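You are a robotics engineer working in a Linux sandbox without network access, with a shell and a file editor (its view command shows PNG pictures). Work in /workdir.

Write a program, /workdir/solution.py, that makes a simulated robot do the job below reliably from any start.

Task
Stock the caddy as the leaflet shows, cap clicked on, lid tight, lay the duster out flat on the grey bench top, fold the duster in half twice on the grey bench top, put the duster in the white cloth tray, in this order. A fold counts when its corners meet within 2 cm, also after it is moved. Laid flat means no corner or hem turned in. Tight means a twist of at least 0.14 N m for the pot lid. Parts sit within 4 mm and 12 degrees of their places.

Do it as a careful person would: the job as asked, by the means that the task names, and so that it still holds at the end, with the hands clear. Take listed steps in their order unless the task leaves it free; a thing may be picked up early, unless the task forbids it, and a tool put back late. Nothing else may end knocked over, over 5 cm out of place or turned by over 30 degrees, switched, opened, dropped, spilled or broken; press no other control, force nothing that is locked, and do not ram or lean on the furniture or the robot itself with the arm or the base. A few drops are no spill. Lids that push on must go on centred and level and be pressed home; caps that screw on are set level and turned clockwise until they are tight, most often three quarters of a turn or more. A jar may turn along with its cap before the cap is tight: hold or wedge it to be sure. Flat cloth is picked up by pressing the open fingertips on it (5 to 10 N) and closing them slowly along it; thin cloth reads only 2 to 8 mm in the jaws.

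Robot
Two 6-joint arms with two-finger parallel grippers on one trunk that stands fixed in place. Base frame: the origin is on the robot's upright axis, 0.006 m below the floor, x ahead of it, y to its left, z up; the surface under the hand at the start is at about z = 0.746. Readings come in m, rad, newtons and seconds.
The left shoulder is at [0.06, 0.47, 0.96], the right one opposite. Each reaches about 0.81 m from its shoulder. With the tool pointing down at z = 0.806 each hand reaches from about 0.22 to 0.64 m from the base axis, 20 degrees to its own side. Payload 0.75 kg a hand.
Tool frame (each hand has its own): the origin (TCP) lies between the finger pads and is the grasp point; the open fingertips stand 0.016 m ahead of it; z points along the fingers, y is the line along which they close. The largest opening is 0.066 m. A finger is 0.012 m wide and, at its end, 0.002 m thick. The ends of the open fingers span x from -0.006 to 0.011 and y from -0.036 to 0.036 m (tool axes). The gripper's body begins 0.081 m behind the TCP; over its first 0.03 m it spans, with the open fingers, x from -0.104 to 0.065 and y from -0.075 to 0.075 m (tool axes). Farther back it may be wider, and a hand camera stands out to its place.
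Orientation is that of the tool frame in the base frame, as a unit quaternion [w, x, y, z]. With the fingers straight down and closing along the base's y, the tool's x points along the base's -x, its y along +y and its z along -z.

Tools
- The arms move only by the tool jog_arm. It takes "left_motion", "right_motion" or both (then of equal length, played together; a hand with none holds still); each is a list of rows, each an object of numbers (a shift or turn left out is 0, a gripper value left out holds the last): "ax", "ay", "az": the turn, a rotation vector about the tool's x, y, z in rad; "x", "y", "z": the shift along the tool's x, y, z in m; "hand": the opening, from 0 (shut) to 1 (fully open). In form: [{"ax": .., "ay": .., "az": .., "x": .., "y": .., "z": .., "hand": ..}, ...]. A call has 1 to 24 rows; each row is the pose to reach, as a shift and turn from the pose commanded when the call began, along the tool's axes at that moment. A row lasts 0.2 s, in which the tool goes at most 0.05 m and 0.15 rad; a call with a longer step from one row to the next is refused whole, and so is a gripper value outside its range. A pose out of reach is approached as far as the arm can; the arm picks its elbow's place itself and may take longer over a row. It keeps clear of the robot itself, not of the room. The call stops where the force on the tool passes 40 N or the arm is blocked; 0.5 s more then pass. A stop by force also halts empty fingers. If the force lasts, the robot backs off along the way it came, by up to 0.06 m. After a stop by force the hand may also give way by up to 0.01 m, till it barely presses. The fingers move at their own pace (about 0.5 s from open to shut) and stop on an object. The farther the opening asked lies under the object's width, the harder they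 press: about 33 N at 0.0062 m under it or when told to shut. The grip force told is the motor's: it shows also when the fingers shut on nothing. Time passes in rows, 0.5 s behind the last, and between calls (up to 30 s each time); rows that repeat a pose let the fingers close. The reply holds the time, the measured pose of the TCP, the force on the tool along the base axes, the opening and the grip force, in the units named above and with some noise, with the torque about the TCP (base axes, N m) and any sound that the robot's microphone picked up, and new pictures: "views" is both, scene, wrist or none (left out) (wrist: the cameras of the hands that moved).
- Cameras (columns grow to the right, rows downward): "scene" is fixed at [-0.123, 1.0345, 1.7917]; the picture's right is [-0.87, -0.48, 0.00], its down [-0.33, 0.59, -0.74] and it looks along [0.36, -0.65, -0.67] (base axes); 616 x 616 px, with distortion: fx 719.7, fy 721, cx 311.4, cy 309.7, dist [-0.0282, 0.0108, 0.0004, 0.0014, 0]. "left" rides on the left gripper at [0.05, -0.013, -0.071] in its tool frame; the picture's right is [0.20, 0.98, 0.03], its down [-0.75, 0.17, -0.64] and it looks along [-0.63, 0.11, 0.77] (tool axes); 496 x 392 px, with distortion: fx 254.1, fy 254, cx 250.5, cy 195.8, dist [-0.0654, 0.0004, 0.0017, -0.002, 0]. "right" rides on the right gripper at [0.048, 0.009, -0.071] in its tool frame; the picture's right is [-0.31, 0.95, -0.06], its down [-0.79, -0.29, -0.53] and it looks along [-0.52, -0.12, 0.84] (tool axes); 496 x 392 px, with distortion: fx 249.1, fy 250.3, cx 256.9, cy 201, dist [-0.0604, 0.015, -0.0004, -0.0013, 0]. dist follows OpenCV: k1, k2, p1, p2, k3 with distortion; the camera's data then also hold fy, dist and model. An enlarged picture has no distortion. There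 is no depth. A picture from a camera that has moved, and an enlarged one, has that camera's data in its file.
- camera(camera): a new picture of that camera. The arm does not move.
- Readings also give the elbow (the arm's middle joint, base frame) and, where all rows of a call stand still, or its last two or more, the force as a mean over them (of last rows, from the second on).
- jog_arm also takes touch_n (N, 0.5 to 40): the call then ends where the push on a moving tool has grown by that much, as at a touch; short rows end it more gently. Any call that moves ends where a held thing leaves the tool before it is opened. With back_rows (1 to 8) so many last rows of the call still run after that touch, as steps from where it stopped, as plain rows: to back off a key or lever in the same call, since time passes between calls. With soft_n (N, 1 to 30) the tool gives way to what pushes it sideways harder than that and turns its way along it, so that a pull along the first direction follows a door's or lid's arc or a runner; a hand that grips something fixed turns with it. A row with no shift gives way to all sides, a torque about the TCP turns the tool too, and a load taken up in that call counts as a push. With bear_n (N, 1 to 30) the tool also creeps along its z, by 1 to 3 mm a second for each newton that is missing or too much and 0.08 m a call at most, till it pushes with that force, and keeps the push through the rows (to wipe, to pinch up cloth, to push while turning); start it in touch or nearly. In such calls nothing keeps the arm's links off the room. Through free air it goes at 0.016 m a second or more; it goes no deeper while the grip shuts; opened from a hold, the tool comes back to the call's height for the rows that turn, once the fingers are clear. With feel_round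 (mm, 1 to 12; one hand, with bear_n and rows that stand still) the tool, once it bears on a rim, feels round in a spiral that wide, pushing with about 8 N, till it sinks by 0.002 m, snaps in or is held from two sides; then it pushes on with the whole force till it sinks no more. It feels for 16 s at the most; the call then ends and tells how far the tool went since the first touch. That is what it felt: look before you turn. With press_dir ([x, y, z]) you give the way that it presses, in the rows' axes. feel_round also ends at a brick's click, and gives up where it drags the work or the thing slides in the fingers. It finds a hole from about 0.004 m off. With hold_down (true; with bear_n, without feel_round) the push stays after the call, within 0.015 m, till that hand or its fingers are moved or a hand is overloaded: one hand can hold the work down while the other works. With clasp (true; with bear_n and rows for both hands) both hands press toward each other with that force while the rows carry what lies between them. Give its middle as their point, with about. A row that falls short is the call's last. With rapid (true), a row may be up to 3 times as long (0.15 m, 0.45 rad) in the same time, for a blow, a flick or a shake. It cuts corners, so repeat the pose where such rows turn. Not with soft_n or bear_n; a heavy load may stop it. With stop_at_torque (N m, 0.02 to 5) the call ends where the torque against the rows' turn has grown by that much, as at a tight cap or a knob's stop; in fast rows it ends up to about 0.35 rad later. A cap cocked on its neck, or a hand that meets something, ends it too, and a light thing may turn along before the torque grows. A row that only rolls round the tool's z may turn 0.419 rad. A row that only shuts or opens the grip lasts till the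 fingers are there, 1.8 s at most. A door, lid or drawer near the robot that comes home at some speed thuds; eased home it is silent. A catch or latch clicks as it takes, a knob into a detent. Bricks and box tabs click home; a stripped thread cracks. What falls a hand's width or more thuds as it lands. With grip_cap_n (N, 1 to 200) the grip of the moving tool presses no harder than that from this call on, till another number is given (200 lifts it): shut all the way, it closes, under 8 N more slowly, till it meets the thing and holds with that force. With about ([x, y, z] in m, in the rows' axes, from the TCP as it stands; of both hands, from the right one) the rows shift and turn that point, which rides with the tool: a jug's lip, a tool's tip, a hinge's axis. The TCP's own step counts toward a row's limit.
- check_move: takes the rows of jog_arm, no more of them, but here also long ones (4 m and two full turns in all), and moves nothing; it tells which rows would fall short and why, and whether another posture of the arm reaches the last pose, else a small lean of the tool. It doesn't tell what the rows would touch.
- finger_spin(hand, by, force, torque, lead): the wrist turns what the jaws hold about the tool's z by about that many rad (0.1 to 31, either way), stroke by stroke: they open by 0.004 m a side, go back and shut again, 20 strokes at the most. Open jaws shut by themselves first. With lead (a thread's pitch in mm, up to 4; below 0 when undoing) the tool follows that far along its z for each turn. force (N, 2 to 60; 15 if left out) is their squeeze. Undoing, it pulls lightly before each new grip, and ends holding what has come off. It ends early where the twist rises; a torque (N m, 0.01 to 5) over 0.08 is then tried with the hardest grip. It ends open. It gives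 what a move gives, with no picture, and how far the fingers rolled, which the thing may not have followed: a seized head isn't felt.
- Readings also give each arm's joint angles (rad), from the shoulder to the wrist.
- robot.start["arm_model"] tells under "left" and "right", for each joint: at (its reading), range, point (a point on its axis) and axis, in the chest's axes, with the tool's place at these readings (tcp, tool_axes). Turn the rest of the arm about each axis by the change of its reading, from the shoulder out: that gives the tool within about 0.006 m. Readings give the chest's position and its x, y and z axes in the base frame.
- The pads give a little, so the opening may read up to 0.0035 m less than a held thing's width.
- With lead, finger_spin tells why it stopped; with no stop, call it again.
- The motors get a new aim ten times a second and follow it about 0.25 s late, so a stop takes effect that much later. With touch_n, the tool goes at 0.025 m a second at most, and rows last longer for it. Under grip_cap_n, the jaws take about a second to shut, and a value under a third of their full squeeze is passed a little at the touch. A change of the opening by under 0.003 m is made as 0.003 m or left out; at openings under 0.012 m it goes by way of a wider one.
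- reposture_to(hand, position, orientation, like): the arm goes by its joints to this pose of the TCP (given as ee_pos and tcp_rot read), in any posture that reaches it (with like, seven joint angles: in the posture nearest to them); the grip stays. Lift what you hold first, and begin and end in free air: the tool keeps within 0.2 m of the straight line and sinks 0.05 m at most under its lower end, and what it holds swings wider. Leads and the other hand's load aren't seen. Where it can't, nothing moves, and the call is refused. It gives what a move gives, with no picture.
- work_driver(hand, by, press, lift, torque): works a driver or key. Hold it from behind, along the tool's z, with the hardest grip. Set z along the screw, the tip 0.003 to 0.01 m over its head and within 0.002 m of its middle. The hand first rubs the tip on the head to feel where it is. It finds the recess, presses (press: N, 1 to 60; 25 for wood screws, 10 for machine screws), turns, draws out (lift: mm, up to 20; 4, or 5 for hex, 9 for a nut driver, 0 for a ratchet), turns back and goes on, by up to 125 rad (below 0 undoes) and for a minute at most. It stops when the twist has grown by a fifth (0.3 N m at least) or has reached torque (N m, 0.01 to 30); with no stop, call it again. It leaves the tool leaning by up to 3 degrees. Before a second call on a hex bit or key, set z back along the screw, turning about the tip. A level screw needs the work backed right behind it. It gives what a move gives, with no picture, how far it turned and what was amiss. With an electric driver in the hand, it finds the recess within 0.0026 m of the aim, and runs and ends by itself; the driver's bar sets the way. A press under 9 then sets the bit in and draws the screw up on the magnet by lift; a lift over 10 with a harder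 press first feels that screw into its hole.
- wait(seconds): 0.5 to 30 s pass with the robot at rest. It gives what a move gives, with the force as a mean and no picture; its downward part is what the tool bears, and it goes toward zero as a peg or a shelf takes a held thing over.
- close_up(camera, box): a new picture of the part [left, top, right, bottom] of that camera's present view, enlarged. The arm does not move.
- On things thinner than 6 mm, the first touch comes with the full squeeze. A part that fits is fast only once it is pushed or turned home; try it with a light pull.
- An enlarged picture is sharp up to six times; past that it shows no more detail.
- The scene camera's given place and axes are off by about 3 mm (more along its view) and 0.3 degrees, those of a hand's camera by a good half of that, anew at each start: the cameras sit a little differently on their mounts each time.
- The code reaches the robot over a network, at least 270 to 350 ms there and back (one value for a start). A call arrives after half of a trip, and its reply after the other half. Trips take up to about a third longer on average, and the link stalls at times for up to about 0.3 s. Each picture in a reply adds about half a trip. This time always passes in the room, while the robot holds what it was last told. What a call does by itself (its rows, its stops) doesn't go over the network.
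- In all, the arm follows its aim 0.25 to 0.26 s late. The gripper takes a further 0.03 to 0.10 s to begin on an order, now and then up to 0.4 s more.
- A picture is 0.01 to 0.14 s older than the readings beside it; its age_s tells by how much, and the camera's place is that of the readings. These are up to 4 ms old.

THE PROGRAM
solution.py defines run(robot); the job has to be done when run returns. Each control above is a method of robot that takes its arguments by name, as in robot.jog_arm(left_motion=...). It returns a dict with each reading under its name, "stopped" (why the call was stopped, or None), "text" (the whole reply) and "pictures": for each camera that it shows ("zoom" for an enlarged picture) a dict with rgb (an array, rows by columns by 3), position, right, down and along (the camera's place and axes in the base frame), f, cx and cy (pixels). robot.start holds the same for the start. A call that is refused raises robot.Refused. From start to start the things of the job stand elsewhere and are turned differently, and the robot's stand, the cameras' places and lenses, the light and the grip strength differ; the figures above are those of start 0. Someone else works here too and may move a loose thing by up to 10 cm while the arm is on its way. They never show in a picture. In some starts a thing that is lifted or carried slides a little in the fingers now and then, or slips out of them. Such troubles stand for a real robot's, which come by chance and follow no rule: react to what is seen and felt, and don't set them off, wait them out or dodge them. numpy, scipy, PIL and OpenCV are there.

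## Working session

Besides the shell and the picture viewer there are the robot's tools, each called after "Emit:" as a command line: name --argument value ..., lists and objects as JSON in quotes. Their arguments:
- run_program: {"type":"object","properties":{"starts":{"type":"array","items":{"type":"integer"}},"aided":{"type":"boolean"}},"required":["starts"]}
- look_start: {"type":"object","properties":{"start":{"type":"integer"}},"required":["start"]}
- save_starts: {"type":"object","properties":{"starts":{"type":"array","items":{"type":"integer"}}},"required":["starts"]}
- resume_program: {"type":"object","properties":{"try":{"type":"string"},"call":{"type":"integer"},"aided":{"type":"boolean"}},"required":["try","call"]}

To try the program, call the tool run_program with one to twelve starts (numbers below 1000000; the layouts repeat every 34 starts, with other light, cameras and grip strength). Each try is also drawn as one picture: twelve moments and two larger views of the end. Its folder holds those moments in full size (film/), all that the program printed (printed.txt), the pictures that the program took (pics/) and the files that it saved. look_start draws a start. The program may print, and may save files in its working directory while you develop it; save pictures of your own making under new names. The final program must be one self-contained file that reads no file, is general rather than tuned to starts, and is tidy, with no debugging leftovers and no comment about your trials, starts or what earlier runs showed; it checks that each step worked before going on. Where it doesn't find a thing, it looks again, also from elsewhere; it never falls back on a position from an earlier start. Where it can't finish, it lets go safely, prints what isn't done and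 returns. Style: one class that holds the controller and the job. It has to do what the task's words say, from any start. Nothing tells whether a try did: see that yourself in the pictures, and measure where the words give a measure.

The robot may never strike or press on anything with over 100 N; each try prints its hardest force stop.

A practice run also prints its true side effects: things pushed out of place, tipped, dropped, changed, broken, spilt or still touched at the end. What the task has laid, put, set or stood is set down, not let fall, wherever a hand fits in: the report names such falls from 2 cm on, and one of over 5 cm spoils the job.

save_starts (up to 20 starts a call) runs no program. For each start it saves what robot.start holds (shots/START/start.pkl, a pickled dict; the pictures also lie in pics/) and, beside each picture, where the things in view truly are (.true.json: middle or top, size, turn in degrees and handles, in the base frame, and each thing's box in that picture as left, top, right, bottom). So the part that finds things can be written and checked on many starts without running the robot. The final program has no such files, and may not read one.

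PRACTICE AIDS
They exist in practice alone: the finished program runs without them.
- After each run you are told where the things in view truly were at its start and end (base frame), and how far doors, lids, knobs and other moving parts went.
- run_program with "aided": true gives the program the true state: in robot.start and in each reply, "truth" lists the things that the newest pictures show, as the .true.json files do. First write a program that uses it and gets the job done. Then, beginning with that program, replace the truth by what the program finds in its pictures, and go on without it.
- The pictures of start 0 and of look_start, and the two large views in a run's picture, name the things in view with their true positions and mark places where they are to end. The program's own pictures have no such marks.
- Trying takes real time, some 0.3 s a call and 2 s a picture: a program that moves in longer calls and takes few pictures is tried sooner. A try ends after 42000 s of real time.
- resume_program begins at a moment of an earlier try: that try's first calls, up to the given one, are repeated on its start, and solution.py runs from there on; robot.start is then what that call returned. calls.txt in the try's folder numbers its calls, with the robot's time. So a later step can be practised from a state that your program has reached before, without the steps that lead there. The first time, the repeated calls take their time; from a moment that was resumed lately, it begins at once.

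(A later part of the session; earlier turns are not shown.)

Emit:
run_program --starts '[136,138,139,140,141,142,143,144,146,147,167,189]' --aided true

```text
start 136: the program ran to its end; ended at 1279 s after 646 calls; force stops 0; side effects: none; picture: runs/133_start136/film.png
truly, at the start (base frame, m): care caddy middle [0.354, 0.326, 0.764], turned -105.0 degrees; spray can middle [0.552, 0.159, 0.8], turned -88.0 degrees; grease pot middle [0.395, 0.075, 0.775], turned 38.0 degrees; oil bottle middle [0.459, 0.268, 0.799], turned -142.0 degrees; wire brush middle [0.396, -0.373, 0.768], turned 88.0 degrees; brass rod middle [0.362, -0.365, 0.767], turned -41.0 degrees; polishing stone middle [0.306, -0.371, 0.755], turned 27.0 degrees; can cap middle [0.496, 0.312, 0.763], turned -177.0 degrees; pot lid middle [0.374, -0.134, 0.755], turned 75.0 degrees; duster middle [0.518, -0.096, 0.766], its own corners [[0.414, -0.033, 0.75], [0.446, -0.16, 0.766], [0.577, -0.097, 0.75], [0.544, 0.026, 0.75]], 30% lying open; grey bench top top [0.581, -0.058, 0.749], turned -87.0 degrees; white cloth tray top [0.666, -0.353, 0.753], turned -114.0 degrees; tool rest middle [0.419, -0.374, 0.755], turned -91.0 degrees
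truly, at the end (base frame, m): care caddy middle [0.381, 0.293, 0.764], turned -143.0 degrees; spray can middle [0.443, 0.318, 0.807], turned -107.0 degrees; grease pot middle [0.344, 0.244, 0.782], turned -157.0 degrees; oil bottle middle [0.395, 0.281, 0.806], turned 114.0 degrees; wire brush middle [0.412, 0.357, 0.812], turned 49.0 degrees; brass rod middle [0.365, 0.321, 0.811], turned -81.0 degrees; polishing stone middle [0.316, 0.282, 0.806], turned -52.0 degrees; can cap middle [0.443, 0.318, 0.85], turned 151.0 degrees; pot lid middle [0.344, 0.244, 0.806], turned -52.0 degrees; duster middle [0.661, -0.358, 0.757], its own corners [[0.617, -0.258, 0.759], [0.622, -0.26, 0.755], [0.616, -0.261, 0.754], [0.613, -0.267, 0.762]], 26% lying open; grey bench top top [0.581, -0.058, 0.749], turned -87.0 degrees; white cloth tray top [0.666, -0.353, 0.753], turned -114.0 degrees; tool rest middle [0.42, -0.373, 0.755], turned -91.0 degrees; cloth tray middle [0.666, -0.353, 0.762], turned -114.0 degrees

start 138: the program ran to its end; ended at 2369 s after 1302 calls; force stops 0; side effects: none; picture: runs/133_start138/film.png
truly, at the start (base frame, m): care caddy middle [0.539, 0.125, 0.749], turned 73.0 degrees; spray can middle [0.279, 0.244, 0.785], turned -31.0 degrees; grease pot middle [0.565, 0.261, 0.76], turned -95.0 degrees; oil bottle middle [0.491, 0.307, 0.784], turned -130.0 degrees; wire brush middle [0.338, -0.409, 0.748], turned -113.0 degrees; brass rod middle [0.312, -0.421, 0.752], turned -119.0 degrees; polishing stone middle [0.273, -0.429, 0.748], turned 64.0 degrees; can cap middle [0.334, 0.07, 0.747], turned -27.0 degrees; pot lid middle [0.303, -0.064, 0.74], turned -66.0 degrees; duster middle [0.46, -0.123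, 0.753], its own corners [[0.376, -0.062, 0.735], [0.371, -0.173, 0.736], [0.54, -0.131, 0.735], [0.522, -0.009, 0.74]], 27% lying open; white cloth tray top [0.553, -0.366, 0.738], turned -108.0 degrees; tool rest middle [0.3, -0.386, 0.74], turned -116.0 degrees; cloth tray middle [0.553, -0.366, 0.746], turned -108.0 degrees
truly, at the end (base frame, m): care caddy middle [0.597, 0.322, 0.749], turned 62.0 degrees; spray can middle [0.552, 0.273, 0.791], turned -38.0 degrees; grease pot middle [0.609, 0.383, 0.767], turned 96.0 degrees; oil bottle middle [0.58, 0.326, 0.791], turned 149.0 degrees; wire brush middle [0.594, 0.252, 0.797], turned 62.0 degrees; brass rod middle [0.636, 0.3, 0.77], turned 36.0 degrees; polishing stone middle [0.65, 0.357, 0.791], turned 61.0 degrees; can cap middle [0.552, 0.273, 0.835], turned -35.0 degrees; pot lid middle [0.609, 0.383, 0.791], turned 36.0 degrees; duster middle [0.383, -0.02, 0.736], its own corners [[0.53, -0.187, 0.735], [0.478, 0.139, 0.735], [0.241, 0.146, 0.739], [0.26, -0.203, 0.738]], 98% lying open; grey bench top top [0.556, -0.123, 0.734], turned -91.0 degrees; white cloth tray top [0.553, -0.366, 0.738], turned -108.0 degrees; cloth tray middle [0.553, -0.366, 0.746], turned -108.0 degrees; tool rest middle [0.3, -0.386, 0.74], turned -116.0 degrees
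Stopped: the duster does not lie flat. Not done: lay out and fold the duster; put the duster in the tray; put the caddy back.

start 139: the program ran to its end; ended at 1610 s after 841 calls; force stops 0; side effects: none; picture: runs/133_start139/film.png
truly, at the start (base frame, m): care caddy middle [0.56, 0.248, 0.757], turned -86.0 degrees; spray can middle [0.459, 0.28, 0.792], turned -164.0 degrees; grease pot middle [0.317, 0.144, 0.768], turned 140.0 degrees; oil bottle middle [0.421, 0.415, 0.792], turned -47.0 degrees; wire brush middle [0.373, -0.386, 0.761], turned 16.0 degrees; brass rod middle [0.33, -0.399, 0.76], turned 158.0 degrees; polishing stone middle [0.287, -0.408, 0.754], turned -22.0 degrees; can cap middle [0.299, 0.298, 0.755], turned -24.0 degrees; pot lid middle [0.598, 0.078, 0.748], turned -112.0 degrees; duster middle [0.517, -0.079, 0.76], its own corners [[0.454, -0.006, 0.743], [0.416, -0.115, 0.743], [0.597, -0.098, 0.743], [0.584, 0.037, 0.743]], 30% lying open; white cloth tray top [0.659, -0.365, 0.746], turned -108.0 degrees; tool rest middle [0.355, -0.406, 0.748], turned -22.0 degrees; cloth tray middle [0.659, -0.365, 0.754], turned -108.0 degrees
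truly, at the end (base frame, m): care caddy middle [0.579, 0.249, 0.757], turned -96.0 degrees; spray can middle [0.605, 0.312, 0.799], turned -169.0 degrees; grease pot middle [0.589, 0.189, 0.775], turned -35.0 degrees; oil bottle middle [0.598, 0.251, 0.799], turned -122.0 degrees; wire brush middle [0.554, 0.316, 0.805], turned 121.0 degrees; brass rod middle [0.549, 0.258, 0.804], turned 1.0 degrees; polishing stone middle [0.542, 0.194, 0.799], turned 82.0 degrees; can cap middle [0.605, 0.312, 0.843], turned -19.0 degrees; pot lid middle [0.589, 0.189, 0.799], turned 65.0 degrees; duster middle [0.654, -0.368, 0.75], its own corners [[0.61, -0.268, 0.754], [0.608, -0.272, 0.748], [0.607, -0.273, 0.747], [0.611, -0.281, 0.765]], 26% lying open; white cloth tray top [0.659, -0.365, 0.746], turned -108.0 degrees; tool rest middle [0.363, -0.403, 0.748], turned -21.0 degrees; cloth tray middle [0.659, -0.365, 0.754], turned -108.0 degrees; leaflet middle [0.781, 0.25, 0.874], turned -99.0 degrees

start 140: the program ran to its end; ended at 1239 s after 661 calls; force stops 0; side effects: none; picture: runs/133_start140/film.png
truly, at the start (base frame, m): care caddy middle [0.42, 0.346, 0.75], turned -98.0 degrees; spray can middle [0.458, 0.158, 0.785], turned 100.0 degrees; grease pot middle [0.426, 0.496, 0.761], turned -93.0 degrees; oil bottle middle [0.536, 0.153, 0.785], turned 35.0 degrees; wire brush middle [0.4, -0.329, 0.748], turned -107.0 degrees; brass rod middle [0.36, -0.314, 0.751], turned -141.0 degrees; polishing stone middle [0.315, -0.296, 0.747], turned -141.0 degrees; can cap middle [0.326, 0.132, 0.748], turned 38.0 degrees; pot lid middle [0.397, 0.11, 0.741], turned 143.0 degrees; duster middle [0.501, -0.015, 0.75], its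 own corners [[0.401, 0.016, 0.735], [0.42, -0.087, 0.751], [0.599, 0.005, 0.735], [0.515, 0.12, 0.735]], 36% lying open; grey bench top top [0.583, -0.006, 0.735], turned -87.0 degrees; white cloth tray top [0.61, -0.355, 0.739], turned -97.0 degrees; tool rest middle [0.352, -0.37, 0.741], turned -141.0 degrees; leaflet middle [0.74, 0.35, 0.867], turned -93.0 degrees
truly, at the end (base frame, m): care caddy middle [0.436, 0.341, 0.75], turned -107.0 degrees; spray can middle [0.472, 0.398, 0.792], turned 107.0 degrees; grease pot middle [0.435, 0.28, 0.768], turned 108.0 degrees; oil bottle middle [0.455, 0.34, 0.792], turned 120.0 degrees; wire brush middle [0.426, 0.412, 0.797], turned 73.0 degrees; brass rod middle [0.411, 0.362, 0.797], turned -46.0 degrees; polishing stone middle [0.392, 0.306, 0.79], turned 73.0 degrees; can cap middle [0.472, 0.398, 0.836], turned 70.0 degrees; pot lid middle [0.435, 0.28, 0.791], turned -90.0 degrees; duster middle [0.604, -0.364, 0.744], its own corners [[0.548, -0.275, 0.743], [0.565, -0.266, 0.742], [0.558, -0.269, 0.739], [0.554, -0.277, 0.746]], 26% lying open; grey bench top top [0.583, -0.006, 0.735], turned -87.0 degrees; white cloth tray top [0.61, -0.355, 0.739], turned -97.0 degrees; cloth tray middle [0.61, -0.355, 0.747], turned -97.0 degrees; tool rest middle [0.352, -0.37, 0.741], turned -141.0 degrees

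start 141: the program ran to its end; ended at 1271 s after 684 calls; force stops 0; side effects: none; picture: runs/133_start141/film.png
truly, at the start (base frame, m): care caddy middle [0.59, 0.26, 0.756], turned -99.0 degrees; spray can middle [0.504, 0.235, 0.791], turned -144.0 degrees; grease pot middle [0.334, 0.009, 0.767], turned 47.0 degrees; oil bottle middle [0.426, 0.236, 0.791], turned -5.0 degrees; wire brush middle [0.337, -0.472, 0.757], turned 47.0 degrees; brass rod middle [0.3, -0.447, 0.755], turned 47.0 degrees; polishing stone middle [0.266, -0.418, 0.755], turned 47.0 degrees; can cap middle [0.42, 0.083, 0.754], turned 64.0 degrees; pot lid middle [0.515, 0.058, 0.747], turned -77.0 degrees; duster middle [0.461, -0.173, 0.758], its own corners [[0.348, -0.135, 0.741], [0.388, -0.242, 0.744], [0.538, -0.148, 0.741], [0.459, -0.051, 0.741]], 32% lying open; grey bench top top [0.573, -0.142, 0.741], turned -96.0 degrees; white cloth tray top [0.609, -0.366, 0.745], turned -101.0 degrees; tool rest middle [0.334, -0.408, 0.747], turned -133.0 degrees; cloth tray middle [0.609, -0.366, 0.753], turned -101.0 degrees
truly, at the end (base frame, m): care caddy middle [0.627, 0.307, 0.756], turned -94.0 degrees; spray can middle [0.65, 0.37, 0.798], turned -134.0 degrees; grease pot middle [0.641, 0.247, 0.774], turned -9.0 degrees; oil bottle middle [0.646, 0.31, 0.798], turned 82.0 degrees; wire brush middle [0.599, 0.373, 0.803], turned 34.0 degrees; brass rod middle [0.598, 0.315, 0.803], turned -55.0 degrees; polishing stone middle [0.593, 0.25, 0.798], turned 178.0 degrees; can cap middle [0.65, 0.37, 0.842], turned 94.0 degrees; pot lid middle [0.641, 0.247, 0.797], turned 133.0 degrees; duster middle [0.608, -0.374, 0.749], its own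 corners [[0.559, -0.278, 0.748], [0.564, -0.277, 0.746], [0.561, -0.279, 0.745], [0.555, -0.287, 0.753]], 26% lying open; grey bench top top [0.573, -0.142, 0.741], turned -96.0 degrees; white cloth tray top [0.609, -0.366, 0.745], turned -101.0 degrees; cloth tray middle [0.609, -0.366, 0.753], turned -101.0 degrees; tool rest middle [0.334, -0.408, 0.747], turned -133.0 degrees

start 142: the program ran to its end; ended at 1399 s after 728 calls; force stops 0; side effects: none; picture: runs/133_start142/film.png
truly, at the start (base frame, m): care caddy middle [0.533, 0.333, 0.75], turned -65.0 degrees; spray can middle [0.43, 0.216, 0.786], turned -158.0 degrees; grease pot middle [0.333, 0.169, 0.761], turned -125.0 degrees; oil bottle middle [0.65, -0.024, 0.786], turned 52.0 degrees; wire brush middle [0.41, -0.355, 0.754], turned 63.0 degrees; brass rod middle [0.367, -0.371, 0.752], turned 86.0 degrees; polishing stone middle [0.324, -0.382, 0.741], turned -134.0 degrees; can cap middle [0.313, 0.02, 0.749], turned 52.0 degrees; pot lid middle [0.531, 0.073, 0.742], turned -174.0 degrees; duster middle [0.533, -0.136, 0.755], its own corners [[0.479, -0.066, 0.736], [0.455, -0.179, 0.75], [0.59, -0.144, 0.736], [0.596, -0.026, 0.755]], 24% lying open; grey bench top top [0.605, -0.113, 0.736], turned -89.0 degrees; white cloth tray top [0.617, -0.453, 0.739], turned -113.0 degrees; tool rest middle [0.413, -0.337, 0.741], turned -94.0 degrees
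truly, at the end (base frame, m): care caddy middle [0.542, 0.299, 0.75], turned -52.0 degrees; spray can middle [0.516, 0.361, 0.793], turned -173.0 degrees; grease pot middle [0.592, 0.264, 0.768], turned 150.0 degrees; oil bottle middle [0.553, 0.315, 0.792], turned -53.0 degrees; wire brush middle [0.477, 0.33, 0.798], turned 163.0 degrees; brass rod middle [0.513, 0.283, 0.797], turned -27.0 degrees; polishing stone middle [0.555, 0.227, 0.793], turned 38.0 degrees; can cap middle [0.516, 0.361, 0.837], turned 62.0 degrees; pot lid middle [0.592, 0.264, 0.792], turned -19.0 degrees; duster middle [0.608, -0.457, 0.743], its own corners [[0.597, -0.351, 0.748], [0.588, -0.351, 0.742], [0.586, -0.352, 0.74], [0.589, -0.36, 0.754]], 27% lying open; grey bench top top [0.605, -0.113, 0.736], turned -89.0 degrees; white cloth tray top [0.617, -0.453, 0.739], turned -113.0 degrees; cloth tray middle [0.617, -0.453, 0.748], turned -113.0 degrees; tool rest middle [0.413, -0.336, 0.741], turned -95.0 degrees

start 143: the program ran to its end; ended at 1448 s after 720 calls; force stops 0; side effects: none; picture: runs/133_start143/film.png
truly, at the start (base frame, m): care caddy middle [0.524, 0.152, 0.754], turned -134.0 degrees; spray can middle [0.293, 0.064, 0.79], turned -52.0 degrees; grease pot middle [0.481, 0.358, 0.765], turned 159.0 degrees; oil bottle middle [0.299, -0.055, 0.789], turned -91.0 degrees; wire brush middle [0.409, -0.434, 0.758], turned 73.0 degrees; brass rod middle [0.354, -0.463, 0.757], turned 40.0 degrees; polishing stone middle [0.309, -0.467, 0.745], turned 35.0 degrees; can cap middle [0.35, 0.148, 0.753], turned 16.0 degrees; pot lid middle [0.397, -0.056, 0.745], turned -134.0 degrees; duster middle [0.565, -0.128, 0.756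], its own corners [[0.438, -0.089, 0.74], [0.487, -0.194, 0.74], [0.644, -0.129, 0.74], [0.592, 0.0, 0.74]], 31% lying open; grey bench top top [0.61, -0.132, 0.739], turned -90.0 degrees; white cloth tray top [0.637, -0.463, 0.743], turned -91.0 degrees; tool rest middle [0.403, -0.42, 0.745], turned -69.0 degrees
truly, at the end (base frame, m): care caddy middle [0.617, 0.289, 0.754], turned -122.0 degrees; spray can middle [0.665, 0.333, 0.797], turned -35.0 degrees; grease pot middle [0.602, 0.231, 0.772], turned 14.0 degrees; oil bottle middle [0.636, 0.283, 0.796], turned 10.0 degrees; wire brush middle [0.625, 0.36, 0.802], turned -9.0 degrees; brass rod middle [0.595, 0.309, 0.801], turned 139.0 degrees; polishing stone middle [0.561, 0.256, 0.796], turned 58.0 degrees; can cap middle [0.665, 0.333, 0.84], turned 23.0 degrees; pot lid middle [0.602, 0.231, 0.796], turned 23.0 degrees; duster middle [0.633, -0.481, 0.748], its own corners [[0.571, -0.399, 0.744], [0.568, -0.395, 0.749], [0.565, -0.395, 0.747], [0.575, -0.401, 0.746]], 26% lying open; grey bench top top [0.61, -0.132, 0.739], turned -90.0 degrees; white cloth tray top [0.637, -0.463, 0.743], turned -91.0 degrees; cloth tray middle [0.637, -0.463, 0.752], turned -91.0 degrees; tool rest middle [0.403, -0.42, 0.745], turned -69.0 degrees

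start 144: the program ran to its end; ended at 792 s after 390 calls; force stops 0; side effects: none; picture: runs/133_start144/film.png
truly, at the start (base frame, m): care caddy middle [0.506, 0.292, 0.754], turned -72.0 degrees; spray can middle [0.313, 0.435, 0.79], turned -8.0 degrees; grease pot middle [0.398, 0.459, 0.765], turned 59.0 degrees; oil bottle middle [0.256, 0.177, 0.789], turned -63.0 degrees; wire brush middle [0.407, -0.386, 0.752], turned -71.0 degrees; brass rod middle [0.364, -0.401, 0.757], turned 57.0 degrees; polishing stone middle [0.317, -0.402, 0.757], turned -23.0 degrees; can cap middle [0.333, 0.29, 0.752], turned 75.0 degrees; pot lid middle [0.372, 0.174, 0.745], turned 154.0 degrees; duster middle [0.48, -0.038, 0.755], its own corners [[0.389, 0.001, 0.74], [0.392, -0.11, 0.74], [0.566, -0.027, 0.74], [0.48, 0.085, 0.74]], 33% lying open; grey bench top top [0.566, -0.018, 0.739], turned -83.0 degrees; white cloth tray top [0.633, -0.377, 0.743], turned -98.0 degrees
truly, at the end (base frame, m): care caddy middle [0.505, 0.292, 0.754], turned -73.0 degrees; spray can middle [0.504, 0.359, 0.797], turned -22.0 degrees; grease pot middle [0.539, 0.241, 0.772], turned -143.0 degrees; oil bottle middle [0.522, 0.302, 0.796], turned -91.0 degrees; wire brush middle [0.407, -0.386, 0.752], turned -71.0 degrees; brass rod middle [0.364, -0.401, 0.757], turned 57.0 degrees; polishing stone middle [0.317, -0.402, 0.757], turned -23.0 degrees; can cap middle [0.504, 0.359, 0.84], turned 81.0 degrees; pot lid middle [0.539, 0.241, 0.796], turned -94.0 degrees; duster middle [0.48, -0.038, 0.755], its own corners [[0.389, 0.001, 0.74], [0.392, -0.11, 0.74], [0.566, -0.027, 0.74], [0.48, 0.085, 0.74]], 33% lying open; grey bench top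 top [0.566, -0.018, 0.739], turned -83.0 degrees; white cloth tray top [0.633, -0.377, 0.743], turned -98.0 degrees
Stopped: the brush was not found. Not done: put the brush in its place; put the rod in its place; put the stone in its place; make room for the duster; lay out and fold the duster; put the duster in the tray; put the caddy back.

start 146: the program ran to its end; ended at 851 s after 412 calls; force stops 0; side effects: none; picture: runs/133_start146/film.png
truly, at the start (base frame, m): care caddy middle [0.536, 0.245, 0.751], turned -79.0 degrees; spray can middle [0.428, 0.235, 0.786], turned -88.0 degrees; grease pot middle [0.364, 0.055, 0.762], turned -120.0 degrees; oil bottle middle [0.434, -0.025, 0.786], turned 90.0 degrees; wire brush middle [0.397, -0.353, 0.751], turned 116.0 degrees; brass rod middle [0.357, -0.346, 0.754], turned 106.0 degrees; polishing stone middle [0.308, -0.366, 0.742], turned 38.0 degrees; can cap middle [0.314, 0.115, 0.749], turned -160.0 degrees; pot lid middle [0.415, 0.313, 0.742], turned 8.0 degrees; duster middle [0.498, -0.13, 0.755], its own corners [[0.427, -0.069, 0.737], [0.423, -0.193, 0.743], [0.57, -0.126, 0.737], [0.545, -0.009, 0.737]], 28% lying open; grey bench top top [0.57, -0.095, 0.736], turned -85.0 degrees; white cloth tray top [0.627, -0.348, 0.74], turned -72.0 degrees; tool rest middle [0.375, -0.306, 0.742], turned -64.0 degrees; cloth tray middle [0.627, -0.348, 0.748], turned -72.0 degrees
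truly, at the end (base frame, m): care caddy middle [0.532, 0.244, 0.751], turned -82.0 degrees; spray can middle [0.541, 0.31, 0.793], turned -81.0 degrees; grease pot middle [0.558, 0.191, 0.769], turned 77.0 degrees; oil bottle middle [0.55, 0.252, 0.793], turned -152.0 degrees; wire brush middle [0.491, 0.304, 0.799], turned 135.0 degrees; brass rod middle [0.357, -0.346, 0.754], turned 110.0 degrees; polishing stone middle [0.308, -0.366, 0.742], turned 38.0 degrees; can cap middle [0.541, 0.31, 0.837], turned -131.0 degrees; pot lid middle [0.558, 0.191, 0.793], turned 106.0 degrees; duster middle [0.498, -0.13, 0.755], its own corners [[0.427, -0.069, 0.737], [0.423, -0.193, 0.743], [0.57, -0.126, 0.737], [0.545, -0.009, 0.737]], 28% lying open; grey bench top top [0.57, -0.095, 0.736], turned -85.0 degrees; white cloth tray top [0.627, -0.348, 0.74], turned -72.0 degrees; tool rest middle [0.375, -0.306, 0.742], turned -64.0 degrees; cloth tray middle [0.627, -0.348, 0.748], turned -72.0 degrees
Stopped: the rod was not found. Not done: put the rod in its place; put the stone in its place; make room for the duster; lay out and fold the duster; put the duster in the tray; put the caddy back.

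start 147: the program ran to its end; ended at 1577 s after 805 calls; force stops 0; side effects: none; picture: runs/133_start147/film.png
truly, at the start (base frame, m): care caddy middle [0.56, 0.292, 0.745], turned -86.0 degrees; spray can middle [0.35, 0.332, 0.781], turned -1.0 degrees; grease pot middle [0.4, 0.181, 0.756], turned -61.0 degrees; oil bottle middle [0.41, 0.07, 0.78], turned 102.0 degrees; wire brush middle [0.35, -0.285, 0.749], turned 117.0 degrees; brass rod middle [0.291, -0.304, 0.748], turned 100.0 degrees; polishing stone middle [0.239, -0.301, 0.736], turned 7.0 degrees; can cap middle [0.433, 0.276, 0.744], turned 25.0 degrees; pot lid middle [0.555, 0.141, 0.736], turned 148.0 degrees; duster middle [0.428, -0.028, 0.749], its own corners [[0.34, 0.032, 0.731], [0.33, -0.066, 0.737], [0.518, -0.013, 0.731], [0.427, 0.072, 0.765]], 30% lying open; grey bench top top [0.553, -0.052, 0.73], turned -96.0 degrees; white cloth tray top [0.491, -0.425, 0.734], turned -117.0 degrees; tool rest middle [0.32, -0.263, 0.736], turned -57.0 degrees; cloth tray middle [0.491, -0.425, 0.743], turned -117.0 degrees
truly, at the end (base frame, m): care caddy middle [0.57, 0.29, 0.745], turned -102.0 degrees; spray can middle [0.601, 0.349, 0.788], turned -1.0 degrees; grease pot middle [0.575, 0.228, 0.763], turned 95.0 degrees; oil bottle middle [0.589, 0.291, 0.787], turned 81.0 degrees; wire brush middle [0.552, 0.358, 0.793], turned 22.0 degrees; brass rod middle [0.539, 0.3, 0.792], turned 55.0 degrees; polishing stone middle [0.527, 0.237, 0.787], turned -102.0 degrees; can cap middle [0.601, 0.349, 0.831], turned 27.0 degrees; pot lid middle [0.575, 0.228, 0.787], turned -107.0 degrees; duster middle [0.488, -0.433, 0.738], its own corners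 [[0.474, -0.33, 0.738], [0.473, -0.335, 0.744], [0.475, -0.327, 0.745], [0.478, -0.33, 0.738]], 26% lying open; grey bench top top [0.553, -0.052, 0.73], turned -96.0 degrees; white cloth tray top [0.491, -0.425, 0.734], turned -117.0 degrees; cloth tray middle [0.491, -0.425, 0.743], turned -117.0 degrees; tool rest middle [0.346, -0.252, 0.736], turned -57.0 degrees

start 167: the program ran to its end; ended at 1427 s after 734 calls; force stops 0; side effects: none; picture: runs/133_start167/film.png
truly, at the start (base frame, m): care caddy middle [0.573, 0.24, 0.747], turned -55.0 degrees; spray can middle [0.572, 0.517, 0.783], turned -55.0 degrees; grease pot middle [0.38, 0.246, 0.758], turned 18.0 degrees; oil bottle middle [0.351, 0.375, 0.782], turned 83.0 degrees; wire brush middle [0.377, -0.185, 0.751], turned 108.0 degrees; brass rod middle [0.321, -0.19, 0.75], turned -68.0 degrees; polishing stone middle [0.268, -0.184, 0.748], turned -72.0 degrees; can cap middle [0.425, 0.16, 0.745], turned 114.0 degrees; pot lid middle [0.31, 0.252, 0.738], turned 79.0 degrees; duster middle [0.479, -0.026, 0.75], its own corners [[0.402, 0.03, 0.733], [0.398, -0.087, 0.733], [0.555, -0.024, 0.733], [0.514, 0.084, 0.733]], 30% lying open; grey bench top top [0.58, -0.001, 0.732], turned -95.0 degrees; white cloth tray top [0.602, -0.279, 0.736], turned -108.0 degrees; tool rest middle [0.331, -0.207, 0.738], turned -72.0 degrees; cloth tray middle [0.602, -0.279, 0.744], turned -108.0 degrees; leaflet middle [0.802, 0.222, 0.865], turned -97.0 degrees
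truly, at the end (base frame, m): care caddy middle [0.58, 0.255, 0.747], turned -61.0 degrees; spray can middle [0.564, 0.32, 0.79], turned -120.0 degrees; grease pot middle [0.623, 0.212, 0.765], turned -131.0 degrees; oil bottle middle [0.595, 0.268, 0.789], turned 52.0 degrees; wire brush middle [0.523, 0.298, 0.795], turned -53.0 degrees; brass rod middle [0.55, 0.245, 0.794], turned -55.0 degrees; polishing stone middle [0.578, 0.191, 0.789], turned 29.0 degrees; can cap middle [0.564, 0.32, 0.833], turned 94.0 degrees; pot lid middle [0.623, 0.212, 0.789], turned -76.0 degrees; duster middle [0.595, -0.283, 0.74], its own corners [[0.561, -0.179, 0.745], [0.562, -0.183, 0.739], [0.561, -0.181, 0.737], [0.556, -0.187, 0.745]], 26% lying open; grey bench top top [0.58, -0.001, 0.732], turned -95.0 degrees; white cloth tray top [0.602, -0.279, 0.736], turned -108.0 degrees; cloth tray middle [0.602, -0.279, 0.744], turned -108.0 degrees; tool rest middle [0.331, -0.208, 0.738], turned -72.0 degrees

start 189: the program ran to its end; ended at 1461 s after 826 calls; force stops 0; side effects: none; picture: runs/133_start189/film.png
truly, at the start (base frame, m): care caddy middle [0.584, 0.194, 0.757], turned -71.0 degrees; spray can middle [0.304, 0.115, 0.792], turned -45.0 degrees; grease pot middle [0.342, 0.214, 0.768], turned -128.0 degrees; oil bottle middle [0.582, 0.392, 0.792], turned 111.0 degrees; wire brush middle [0.408, -0.486, 0.76], turned 33.0 degrees; brass rod middle [0.365, -0.472, 0.76], turned 29.0 degrees; polishing stone middle [0.323, -0.453, 0.748], turned 72.0 degrees; can cap middle [0.451, 0.124, 0.755], turned 164.0 degrees; pot lid middle [0.354, -0.105, 0.748], turned 118.0 degrees; duster middle [0.555, -0.091, 0.758],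 its own corners [[0.471, -0.033, 0.742], [0.473, -0.151, 0.755], [0.637, -0.096, 0.742], [0.586, 0.029, 0.742]], 29% lying open; grey bench top top [0.599, -0.115, 0.742], turned -87.0 degrees; white cloth tray top [0.602, -0.469, 0.746], turned -88.0 degrees; tool rest middle [0.401, -0.474, 0.748], turned -147.0 degrees; cloth tray middle [0.602, -0.469, 0.754], turned -88.0 degrees
truly, at the end (base frame, m): care caddy middle [0.588, 0.229, 0.757], turned -92.0 degrees; spray can middle [0.607, 0.292, 0.799], turned -29.0 degrees; grease pot middle [0.602, 0.169, 0.775], turned -66.0 degrees; oil bottle middle [0.605, 0.233, 0.799], turned 28.0 degrees; wire brush middle [0.559, 0.293, 0.804], turned 87.0 degrees; brass rod middle [0.557, 0.233, 0.804], turned -87.0 degrees; polishing stone middle [0.555, 0.171, 0.799], turned -2.0 degrees; can cap middle [0.607, 0.292, 0.843], turned 166.0 degrees; pot lid middle [0.602, 0.169, 0.798], turned -51.0 degrees; duster middle [0.597, -0.485, 0.751], its own corners [[0.532, -0.406, 0.752], [0.526, -0.411, 0.748], [0.53, -0.404, 0.748], [0.531, -0.408, 0.765]], 25% lying open; grey bench top top [0.599, -0.115, 0.742], turned -87.0 degrees; white cloth tray top [0.602, -0.469, 0.746], turned -88.0 degrees; leaflet middle [0.788, 0.184, 0.874], turned -87.0 degrees
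Stopped: the caddy was not found. Not done: put the caddy back.
The hands are not clear: the caddy was not found.
```

```bash
cd /workdir; bash tmp/n.sh '133_*' 'FAILED' 150 | awk '{print}' | cut -c1-150 | head -120
```

```text
== 133_start136
== 133_start138
[314 557.5] FAILED ('brush',) stopped in row 5 (right hand): the held thing left the tool; the commanded pose is now the measured one
[1232 2293.3] FAILED fold_duster the duster does not lie flat
[1238 2299.4] FAILED fold_duster the duster does not lie flat
[1244 2305.5] FAILED fold_duster the duster does not lie flat
[1250 2311.7] FAILED fold_duster the duster does not lie flat
[1256 2317.8] FAILED fold_duster the duster does not lie flat
[1262 2323.9] FAILED fold_duster the duster does not lie flat
[1268 2330.0] FAILED fold_duster the duster does not lie flat
[1274 2336.1] FAILED fold_duster the duster does not lie flat
[1280 2342.3] FAILED fold_duster the duster does not lie flat
[1286 2348.4] FAILED fold_duster the duster does not lie flat
[1292 2354.6] FAILED fold_duster the duster does not lie flat
[1298 2360.7] FAILED fold_duster the duster does not lie flat
== 133_start139
[110 187.8] FAILED ('pot',) the pot is not where it was
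== 133_start140
== 133_start141
[149 252.2] FAILED ('lid',) the lid is not where it was
[237 420.1] FAILED tighten_lid the jaws missed the lid
[243 428.3] FAILED tighten_lid a way leads out of reach
== 133_start142
[83 137.6] FAILED ('oil',) the oil can't be taken this way
[338 650.4] FAILED ('rod',) the rod can't be taken this way
[344 659.4] FAILED ('rod',) the rod can't be taken this way
== 133_start143
== 133_start144
[295 539.6] FAILED ('brush',) the brush was not found
[302 557.9] FAILED ('brush',) the brush was not found
[309 576.7] FAILED ('brush',) the brush was not found
[316 594.9] FAILED ('brush',) the brush was not found
[323 612.8] FAILED ('brush',) the brush was not found
[330 631.8] FAILED ('brush',) the brush was not found
[337 649.7] FAILED ('brush',) the brush was not found
[344 667.7] FAILED ('brush',) the brush was not found
[351 687.0] FAILED ('brush',) the brush was not found
[358 705.6] FAILED ('brush',) the brush was not found
[365 723.4] FAILED ('brush',) the brush was not found
[372 742.2] FAILED ('brush',) the brush was not found
[379 760.9] FAILED ('brush',) the brush was not found
[386 778.4] FAILED ('brush',) the brush was not found
== 133_start146
[317 625.7] FAILED ('rod',) the rod was not found
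[324 641.7] FAILED ('rod',) the rod was not found
[331 658.8] FAILED ('rod',) the rod was not found
[338 674.6] FAILED ('rod',) the rod was not found
[345 690.8] FAILED ('rod',) the rod was not found
[352 707.8] FAILED ('rod',) the rod was not found
[359 724.3] FAILED ('rod',) the rod was not found
[366 740.1] FAILED ('rod',) the rod was not found
[373 757.3] FAILED ('rod',) the rod was not found
[380 773.8] FAILED ('rod',) the rod was not found
[387 789.3] FAILED ('rod',) the rod was not found
[394 806.1] FAILED ('rod',) the rod was not found
[401 822.9] FAILED ('rod',) the rod was not found
[408 838.8] FAILED ('rod',) the rod was not found
== 133_start147
[330 619.9] FAILED ('rod',) the fingers don't get round the rod
== 133_start167
== 133_start189
[754 1401.3] FAILED return_caddy the caddy was not found
[772 1408.7] FAILED return_caddy the caddy was not found
[790 1422.6] FAILED withdraw the caddy was not found
[808 1436.5] FAILED withdraw the caddy was not found
[826 1450.7] FAILED withdraw the caddy was not found
```

```bash
cd /workdir && grep -n "def " src/50_find.py src/60_stock.py src/40_look.py | cut -c1-140; python dev/show.py find_bars
```

```text
src/50_find.py:4:    def work_area(self, cell):
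src/50_find.py:9:    def extent(self, name, frame=None, margin=0.0):
src/50_find.py:17:    def on_leaflet(self, view, points):
src/50_find.py:27:    def guesses(self, name, view, centres):
src/50_find.py:62:    def confirm(self, name, camera, guess, doubt=0.02):
src/50_find.py:75:    def search_duster(self, view):
src/50_find.py:83:    def shows_other(self, name, view, frame):
src/50_find.py:90:    def search(self, name, camera, view):
src/50_find.py:105:    def outlook(self, hand, target, distance, yaw=0.0):
src/50_find.py:115:    def hover(self, hand, target, distance, yaw=0.0):
src/50_find.py:121:    def nearer_hand(self, place):
src/50_find.py:124:    def outlooks(self, near):
src/50_find.py:141:    def survey(self, names, near, limit):
src/50_find.py:152:    def track_rest(self, views, anew=False):
src/50_find.py:165:    def lines_tray(self, name, frame):
src/50_find.py:170:    def find_bars(self, names, near):
src/60_stock.py:4:    def ease(self, hand, tool, width, skip, load=None, rises=(0.02, 0.045, 0.075), least=0.0005):
src/60_stock.py:17:    def best_hold(self, hand, load, skip=()):
src/60_stock.py:37:    def best_placing(self, hand, load, goal, skip=()):
src/60_stock.py:48:    def best_carry(self, hand, name, goal, skip, grips):
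src/60_stock.py:58:    def seat(self, name, height=None):
src/60_stock.py:63:    def waysides(self, name, near, mover):
src/60_stock.py:79:    def load_pose(self, hand):
src/60_stock.py:82:    def holds(self, hand, name):
src/60_stock.py:85:    def sight(self, hand, name):
src/60_stock.py:101:    def close_on(self, hand, name, frame):
src/60_stock.py:112:    def sees(self, hand, tool, name):
src/60_stock.py:117:    def pick(self, hand, name, grip):
src/60_stock.py:153:    def put_aside(self, hand):
src/60_stock.py:171:    def let_go(self, hand):
src/60_stock.py:178:    def meeting(self, giver, grip):
src/60_stock.py:201:    def hand_over(self, giver):
src/60_stock.py:232:    def fit_load(views, name, guess, pivot):
src/60_stock.py:248:    def stretched(self, hand, spot, slack):
src/60_stock.py:258:    def drag(self, name, way):
src/60_stock.py:279:    def fetch_bar(self, name):
src/60_stock.py:299:    def fetch(self, name):
src/60_stock.py:323:    def track_caddy(self, view):
src/60_stock.py:337:    def check_load(self, hand):
src/60_stock.py:354:    def upright(self, hand, name):
src/60_stock.py:359:    def foot_height(self, hand):
src/60_stock.py:362:    def enter(self, hand, name, aside):
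src/60_stock.py:379:    def sink(self, hand, name):
src/60_stock.py:404:    def fit_in(self, hand):
src/60_stock.py:439:    def caddy_views(self):
src/60_stock.py:448:    def check_seat(self, name):
src/60_stock.py:450:        def outline(eye):
src/60_stock.py:465:    def lid_stroke(self, hand):
src/60_stock.py:490:    def wedged(self, hand, tools, tilts):
src/60_stock.py:496:    def twist(self, hand, stroke, force, tilt=0.0):
src/60_stock.py:502:        def aims(tools, parts):
src/60_stock.py:524:    def tighten_lid(self):
src/60_stock.py:530:        def here(tools):
src/40_look.py:3:    def camera_frame(self, camera):
src/40_look.py:6:    def wide_pixels(self, camera, points, frame=None):
src/40_look.py:14:    def look(self, camera, points=None, margin=6):
src/40_look.py:32:    def balance(self, camera, centre):
src/40_look.py:43:    def gaze(self, hand):
src/40_look.py:48:    def viewing_pose(self, hand, target, rotation, distance):
src/40_look.py:51:    def arm_spine(self, hand, q):
src/40_look.py:59:    def hidden(self, hand, q, points):
src/40_look.py:65:    def resting_posture(self, hand, points=None, away_from=None):
src/40_look.py:82:    def caddy_corners(self, frame=None, margin=0.0):
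src/40_look.py:87:    def caddy_fits(view, frame, share, least=0.1):
src/40_look.py:93:    def search_caddy(self):
src/40_look.py:113:    def move_caddy(self, frame):
src/40_look.py:118:    def refind_caddy(self):
src/40_look.py:132:    def find_caddy(self):
src/40_look.py:148:        def unpack(x):
src/40_look.py:151:        def misfit(x):
src/40_look.py:159:    def find_bench(self):
src/40_look.py:168:    def bench_margin(self, spots):
src/40_look.py:173:    def calibration_postures(self, hand, count):
src/40_look.py:202:    def calibrate(self, hand):
src/40_look.py:208:        def adopt(x):
src/40_look.py:213:        def misfit(x):
    def find_bars(self, names, near):
        """Look from two sides for bars that lie near a place."""
        hand, views = self.nearer_hand(near), []
        centre = flat(near) + (self.level + 0.014) * UP
        for yaw in (-0.7, 0.7):
            if self.hover(hand, centre, 0.32 + 0.02 * (self.mishaps % 3), yaw + 0.3 * np.sin(2 * self.mishaps)):
                views.append(self.look(hand, centre + 0.17 * heading(np.arange(8) * np.pi / 4)))
        for name in names if views else ():
            guesses = [frame for view in views for score, frame in lying_poses(view, name, centre, 0.14)
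                       if score > 0.2 and not self.lines_tray(name, frame)]
            score, frame = max((polish(views, outline_of(name), guess, [0.06, 0.06, 0.1, 0.003, 0.006, 0.003],
                                       0.05 * UP) for guess in guesses), key=lambda entry: entry[0], default=(0, None))
            self.note('bar', name, score, frame is not None and self.miss(name, frame))  #D
            if score > {"brush": 0.28, "rod": 0.33, "stone": 0.46}[name]:
                lowest = carry(frame, [0.02 * UP, 0.08 * UP])[:, 2].min() - RADIUS[name]
                self.place[name] = shifted(frame, max(0.0, self.level - lowest) * UP)
        if views:
            self.track_rest(views, anew=True)
```

```bash
cd /workdir && bash tmp/n.sh '133_start14[46]' '\] (bar|rest)|rest' 170 | cut -c1-170 | awk 'NR<=22 || /==/{f=1} {print}' | (head -24; echo ...; grep -A28 '== 133_start146'); cat src/50_find.py | sed -n 25,170p
```

```text
== 133_start144
[11 7.9] confirm rest scene 0.3398 0.2241 [257.53 209.6 741.43] 0.2128 ([-95.0, 627.9, -0.0], -123.0, 0)
[295 539.6] bar brush 0 False
[295 539.6] bar rod 0 False
[295 539.6] bar stone 0.4284 ([-169.7, 541.9, -7.6], -23.0, 90)
[295 539.6] rest 0.1952 ([-139.8, 577.5, -0.0], -123.0, 0) 0.984
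[302 557.9] bar brush 0 False
[302 557.9] bar rod 0 False
[302 557.9] bar stone 0.4661 ([-133.4, 598.9, -11.7], -23.0, 90)
[302 557.9] rest 0.196 ([-138.2, 594.6, -0.0], -123.0, 0) 7.4459
[309 576.7] bar brush 0 False
[309 576.7] bar rod 0 False
[309 576.7] bar stone 0.475 ([-125.7, 623.3, 15.2], -23.0, 90)
[309 576.7] rest 0.1907 ([-134.5, 576.6, -0.0], -123.0, 0) 6.6446
[316 594.9] bar brush 0 False
[316 594.9] bar rod 0 False
[316 594.9] bar stone 0.4435 ([-172.6, 557.8, -8.8], -23.0, 90)
[316 594.9] rest 0.1821 ([-141.0, 617.4, -0.0], -123.0, 0) 0.9708
[323 612.8] bar brush 0 False
[323 612.8] bar rod 0 False
[323 612.8] bar stone 0.4708 ([-125.5, 573.5, 13.0], -23.0, 90)
[323 612.8] rest 0.1973 ([-139.3, 590.3, -0.0], -123.0, 0) 5.9147
[330 631.8] bar brush 0 False
[330 631.8] bar rod 0 False
...
        return (np.abs(hits[:, 0]) < LEAFLET_WIDTH / 2) & (hits[:, 2] > 0) & (points @ normal < 0.01)

    def guesses(self, name, view, centres):
        """Likely poses of a thing that stands on the bench."""
        outline = outline_of(name)
        if name == "leaflet":
            probe = np.array([0.03, -0.13, 0.06])
        else:
            probe = self.extent(name, np.eye(4))[0, 2] * (0.32 if name in ("can", "oil") else 1.0) * UP
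            centres = centres[~self.on_leaflet(view, centres + probe) & (self.bench_margin(centres) > 0)]
            if name in BOXES and "duster" in self.place:
                centres = centres[length(centres - self.place["duster"][:3, 3]) > 0.13]
        colour = cv2.dilate(tint(view, outline(EX + UP)[0][2]), np.ones((3, 3) if name in BANDS else (25, 25)))
        front = RADIUS[name] * unit(flat(view["eye"] - centres)) if name in ("can", "oil") else 0.0
        centres = centres[sample(colour, project(view, centres + probe + front)) > 0.15]
        if name == "oil":
            unlike_cap = cv2.erode(np.maximum(view["hsv"][..., 2] - 0.3, 2 * view["hsv"][..., 1:].prod(-1)), np.ones((3, 3)))
            centres = centres[sample(unlike_cap, project(view, centres + 0.078 * UP)) < 0.3]
        if not len(centres):
            return []
        if name in BANDS:
            return likely_poses(view, outline, centres, [0.0], 0.003)
        if name == "leaflet":
            return likely_poses(view, outline, centres, np.arange(-2.5, -0.6, 0.1), 0.008)
        size = BOXES[name]
        grid = level_grid(centres.mean(0) + 0.8 * probe, np.abs(centres - centres.mean(0)).max() + size[0], 0.005)
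        chart = sample(np.minimum(tint(view, outline(UP)[0][2]), 1), project(view, grid))
        chart *= ~self.on_leaflet(view, grid.reshape(-1, 3)).reshape(chart.shape)
        allowed, found = np.zeros(chart.shape, bool), []
        allowed[tuple(np.round((centres - grid[0, 0])[:, 1::-1] / 0.005).astype(int).T)] = True
        for _ in range(3):
            score, top = match_pattern(chart, grid, lambda x, y: slab_pattern(x, y, size), 0.7 * max(size) + 0.02,
                                       np.arange(0, np.pi, 0.1), allowed)[0]
            found.append((score, shifted(top, -0.8 * probe)))
            chart *= length(grid - top[:3, 3]) > 0.7 * max(size)
        return found

    def confirm(self, name, camera, guess, doubt=0.02):
        """Look closely where a thing is thought to stand; gives how well it fits, and its pose."""
        view = self.look(camera, self.extent(name, guess, doubt))
        found = self.guesses(name, view, level_grid(guess[:3, 3], doubt, 0.002 if name in BANDS else 0.005).reshape(-1, 3))
        if not found:
            return 0.0, guess
        small = name in BANDS
        frame, shares, _ = fit_pose([view], outline_of(name), found[0][1], [0, 0, 0.1 * (not small), 0.01, 0.01, 0],
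                                    (0.004, 0.002, 0.001) if small else (0.012, 0.007, 0.004))
        self.note('confirm', name, camera, found[0][0], shares[0], frame[:3, 3] * 1000, np.degrees(bearing(frame[:, 0])), self.miss(name, frame))  #D
        self.draw(view, outline_of(name), frame, name)  #D
        return (shares[0] if small else found[0][0]), frame

    def search_duster(self, view):
        grid = level_grid(np.array([0.48, 0.0, self.level + 0.015]), 0.85, 0.005)
        chart = sample(tint(view, "cloth"), project(view, grid)) * (self.bench_margin(grid) > -0.02)
        chart = cv2.GaussianBlur(chart * ~self.on_leaflet(view, grid.reshape(-1, 3)).reshape(chart.shape), (0, 0), 11)
        self.note('duster', chart.max(), self.miss('duster', pose(np.eye(3), grid.reshape(-1, 3)[chart.argmax()])))  #D
        if chart.max() > 0.55:
            self.place["duster"] = pose(self.bench[:3, :3], grid.reshape(-1, 3)[chart.argmax()] - 0.015 * UP)

    def shows_other(self, name, view, frame):
        """Whether a thing at this pose would show where another of a like colour is known to be."""
        line = self.extent(name, frame).mean(0) - view["eye"]
        points = view["eye"] + np.outer((self.level + np.linspace(0, 0.08, 17) - view["eye"][2]) / line[2], line)
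        return any(distance_to(other, self.place[other], points).min() < 0.003
                   for group in LOOK_ALIKES if name in group for other in group if other != name and other in self.place)

    def search(self, name, camera, view):
        """Look for a thing all over a view, and note its place if it is there."""
        if name == "duster":
            return self.search_duster(view)
        guesses = [(score * (0.55 if self.shows_other(name, view, guess) else 1.0), guess)
                   for score, guess in self.guesses(name, view, self.work_area(0.004 if name in BANDS else 0.008))]
        best = (0.0, None)
        for score, guess in sorted(guesses, key=lambda entry: -entry[0])[:3]:
            if score > {"oil": 0.3}.get(name, 0.4 if name in BANDS else 0.25) and best[0] < 0.72:
                best = max(best, self.confirm(name, camera, guess), key=lambda entry: entry[0])
                self.note('   first', score)  #D
        least = {"pot": 0.7, "can": 0.55, "oil": 0.55}.get(name, 0.6 if name in BANDS else 0.3)
        if best[0] > least - 0.04 * min(self.mishaps, 4):
            self.place[name] = best[1]

    def outlook(self, hand, target, distance, yaw=0.0):
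        """A posture from which a hand's camera sees a place as nearly from above as the arm allows, or None."""
        way = bearing(target - SHOULDER[hand])
        for lean in np.arange(0, 1.3, 0.1):
            q = self.posture(hand, self.viewing_pose(hand, target, pointing_down(way + yaw, lean, way),
                                                     distance * (1 + 0.4 * lean)))
            if joint_room(q) > 0.05 and self.clearance(hand, q) > 0.03:
                return q
        return None

    def hover(self, hand, target, distance, yaw=0.0):
        q = self.outlook(hand, target, distance, yaw)
        if q is not None:
            self.travel(hand, q, OPENING)
        return q is not None

    def nearer_hand(self, place):
        return min(HANDS, key=lambda hand: length(place - SHOULDER[hand]))

    def outlooks(self, near):
        """Ever new views of the bench, as (camera, view), beginning near a place."""
        area = self.work_area(0.05)
        area = area[(self.bench_margin(area) > 0) & (area[:, 0] < 0.72)]
        nearness = 0.12 + np.exp(-(length(area - near) / 0.25) ** 2)
        self.park(np.repeat(area, np.round(8 * nearness).astype(int), 0))
        yield "scene", self.look("scene")
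        spot = near
        for count in itertools.count():
            hand = self.nearer_hand(spot)
            if not self.held[hand] and self.hover(hand, spot, 0.34, 0.6 * (count % 3 - 1)):
                yield hand, self.look(hand)
            nearness *= 1 - 0.9 * np.exp(-(length(area - spot) / 0.17) ** 2)
            spot = area[(np.exp(-(length(area[:, None] - area) / 0.12) ** 2) @ nearness).argmax()]
            if count > 30:
                return

    def survey(self, names, near, limit):
        """Look for things that stand on the bench until all are found."""
        for name in names:
            self.place.pop(name, None)
        for camera, view in itertools.islice(self.outlooks(near), limit):
            for name in names:
                if name not in self.place:
                    self.search(name, camera, view)
            if all(name in self.place for name in names):
                break

    def track_rest(self, views, anew=False):
        """Correct the tool rest's place if it shows in some close views."""
        if "rest" not in self.place:
            return
        guesses, outline = [self.place["rest"]], outline_of("rest")
        centres = level_grid(guesses[0][:3, 3], 0.055, 0.005).reshape(-1, 3)
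        guesses += [likely_poses(view, outline, centres, np.arange(0, np.pi, 0.07), 0.003)[0][1] for view in views if anew]
        score, frame = max((polish(views, outline, guess, [0, 0, 0.08, 0.005, 0.007, 0], 0 * UP) for guess in guesses),
                           key=lambda entry: entry[0])
        self.note('rest', score, self.miss('rest', frame), np.degrees(bearing(frame[:, 0])))  #D
        if score > 0.3:
            self.place["rest"] = frame

    def lines_tray(self, name, frame):
        """Whether a stone at this pose would only be the shadow along the tray."""
        return name == "stone" and "tray" in self.place and np.abs(
            distance_to("tray", self.place["tray"], carry(frame, [0.02 * UP, 0.08 * UP]))).max() < 0.018

    def find_bars(self, names, near):
```

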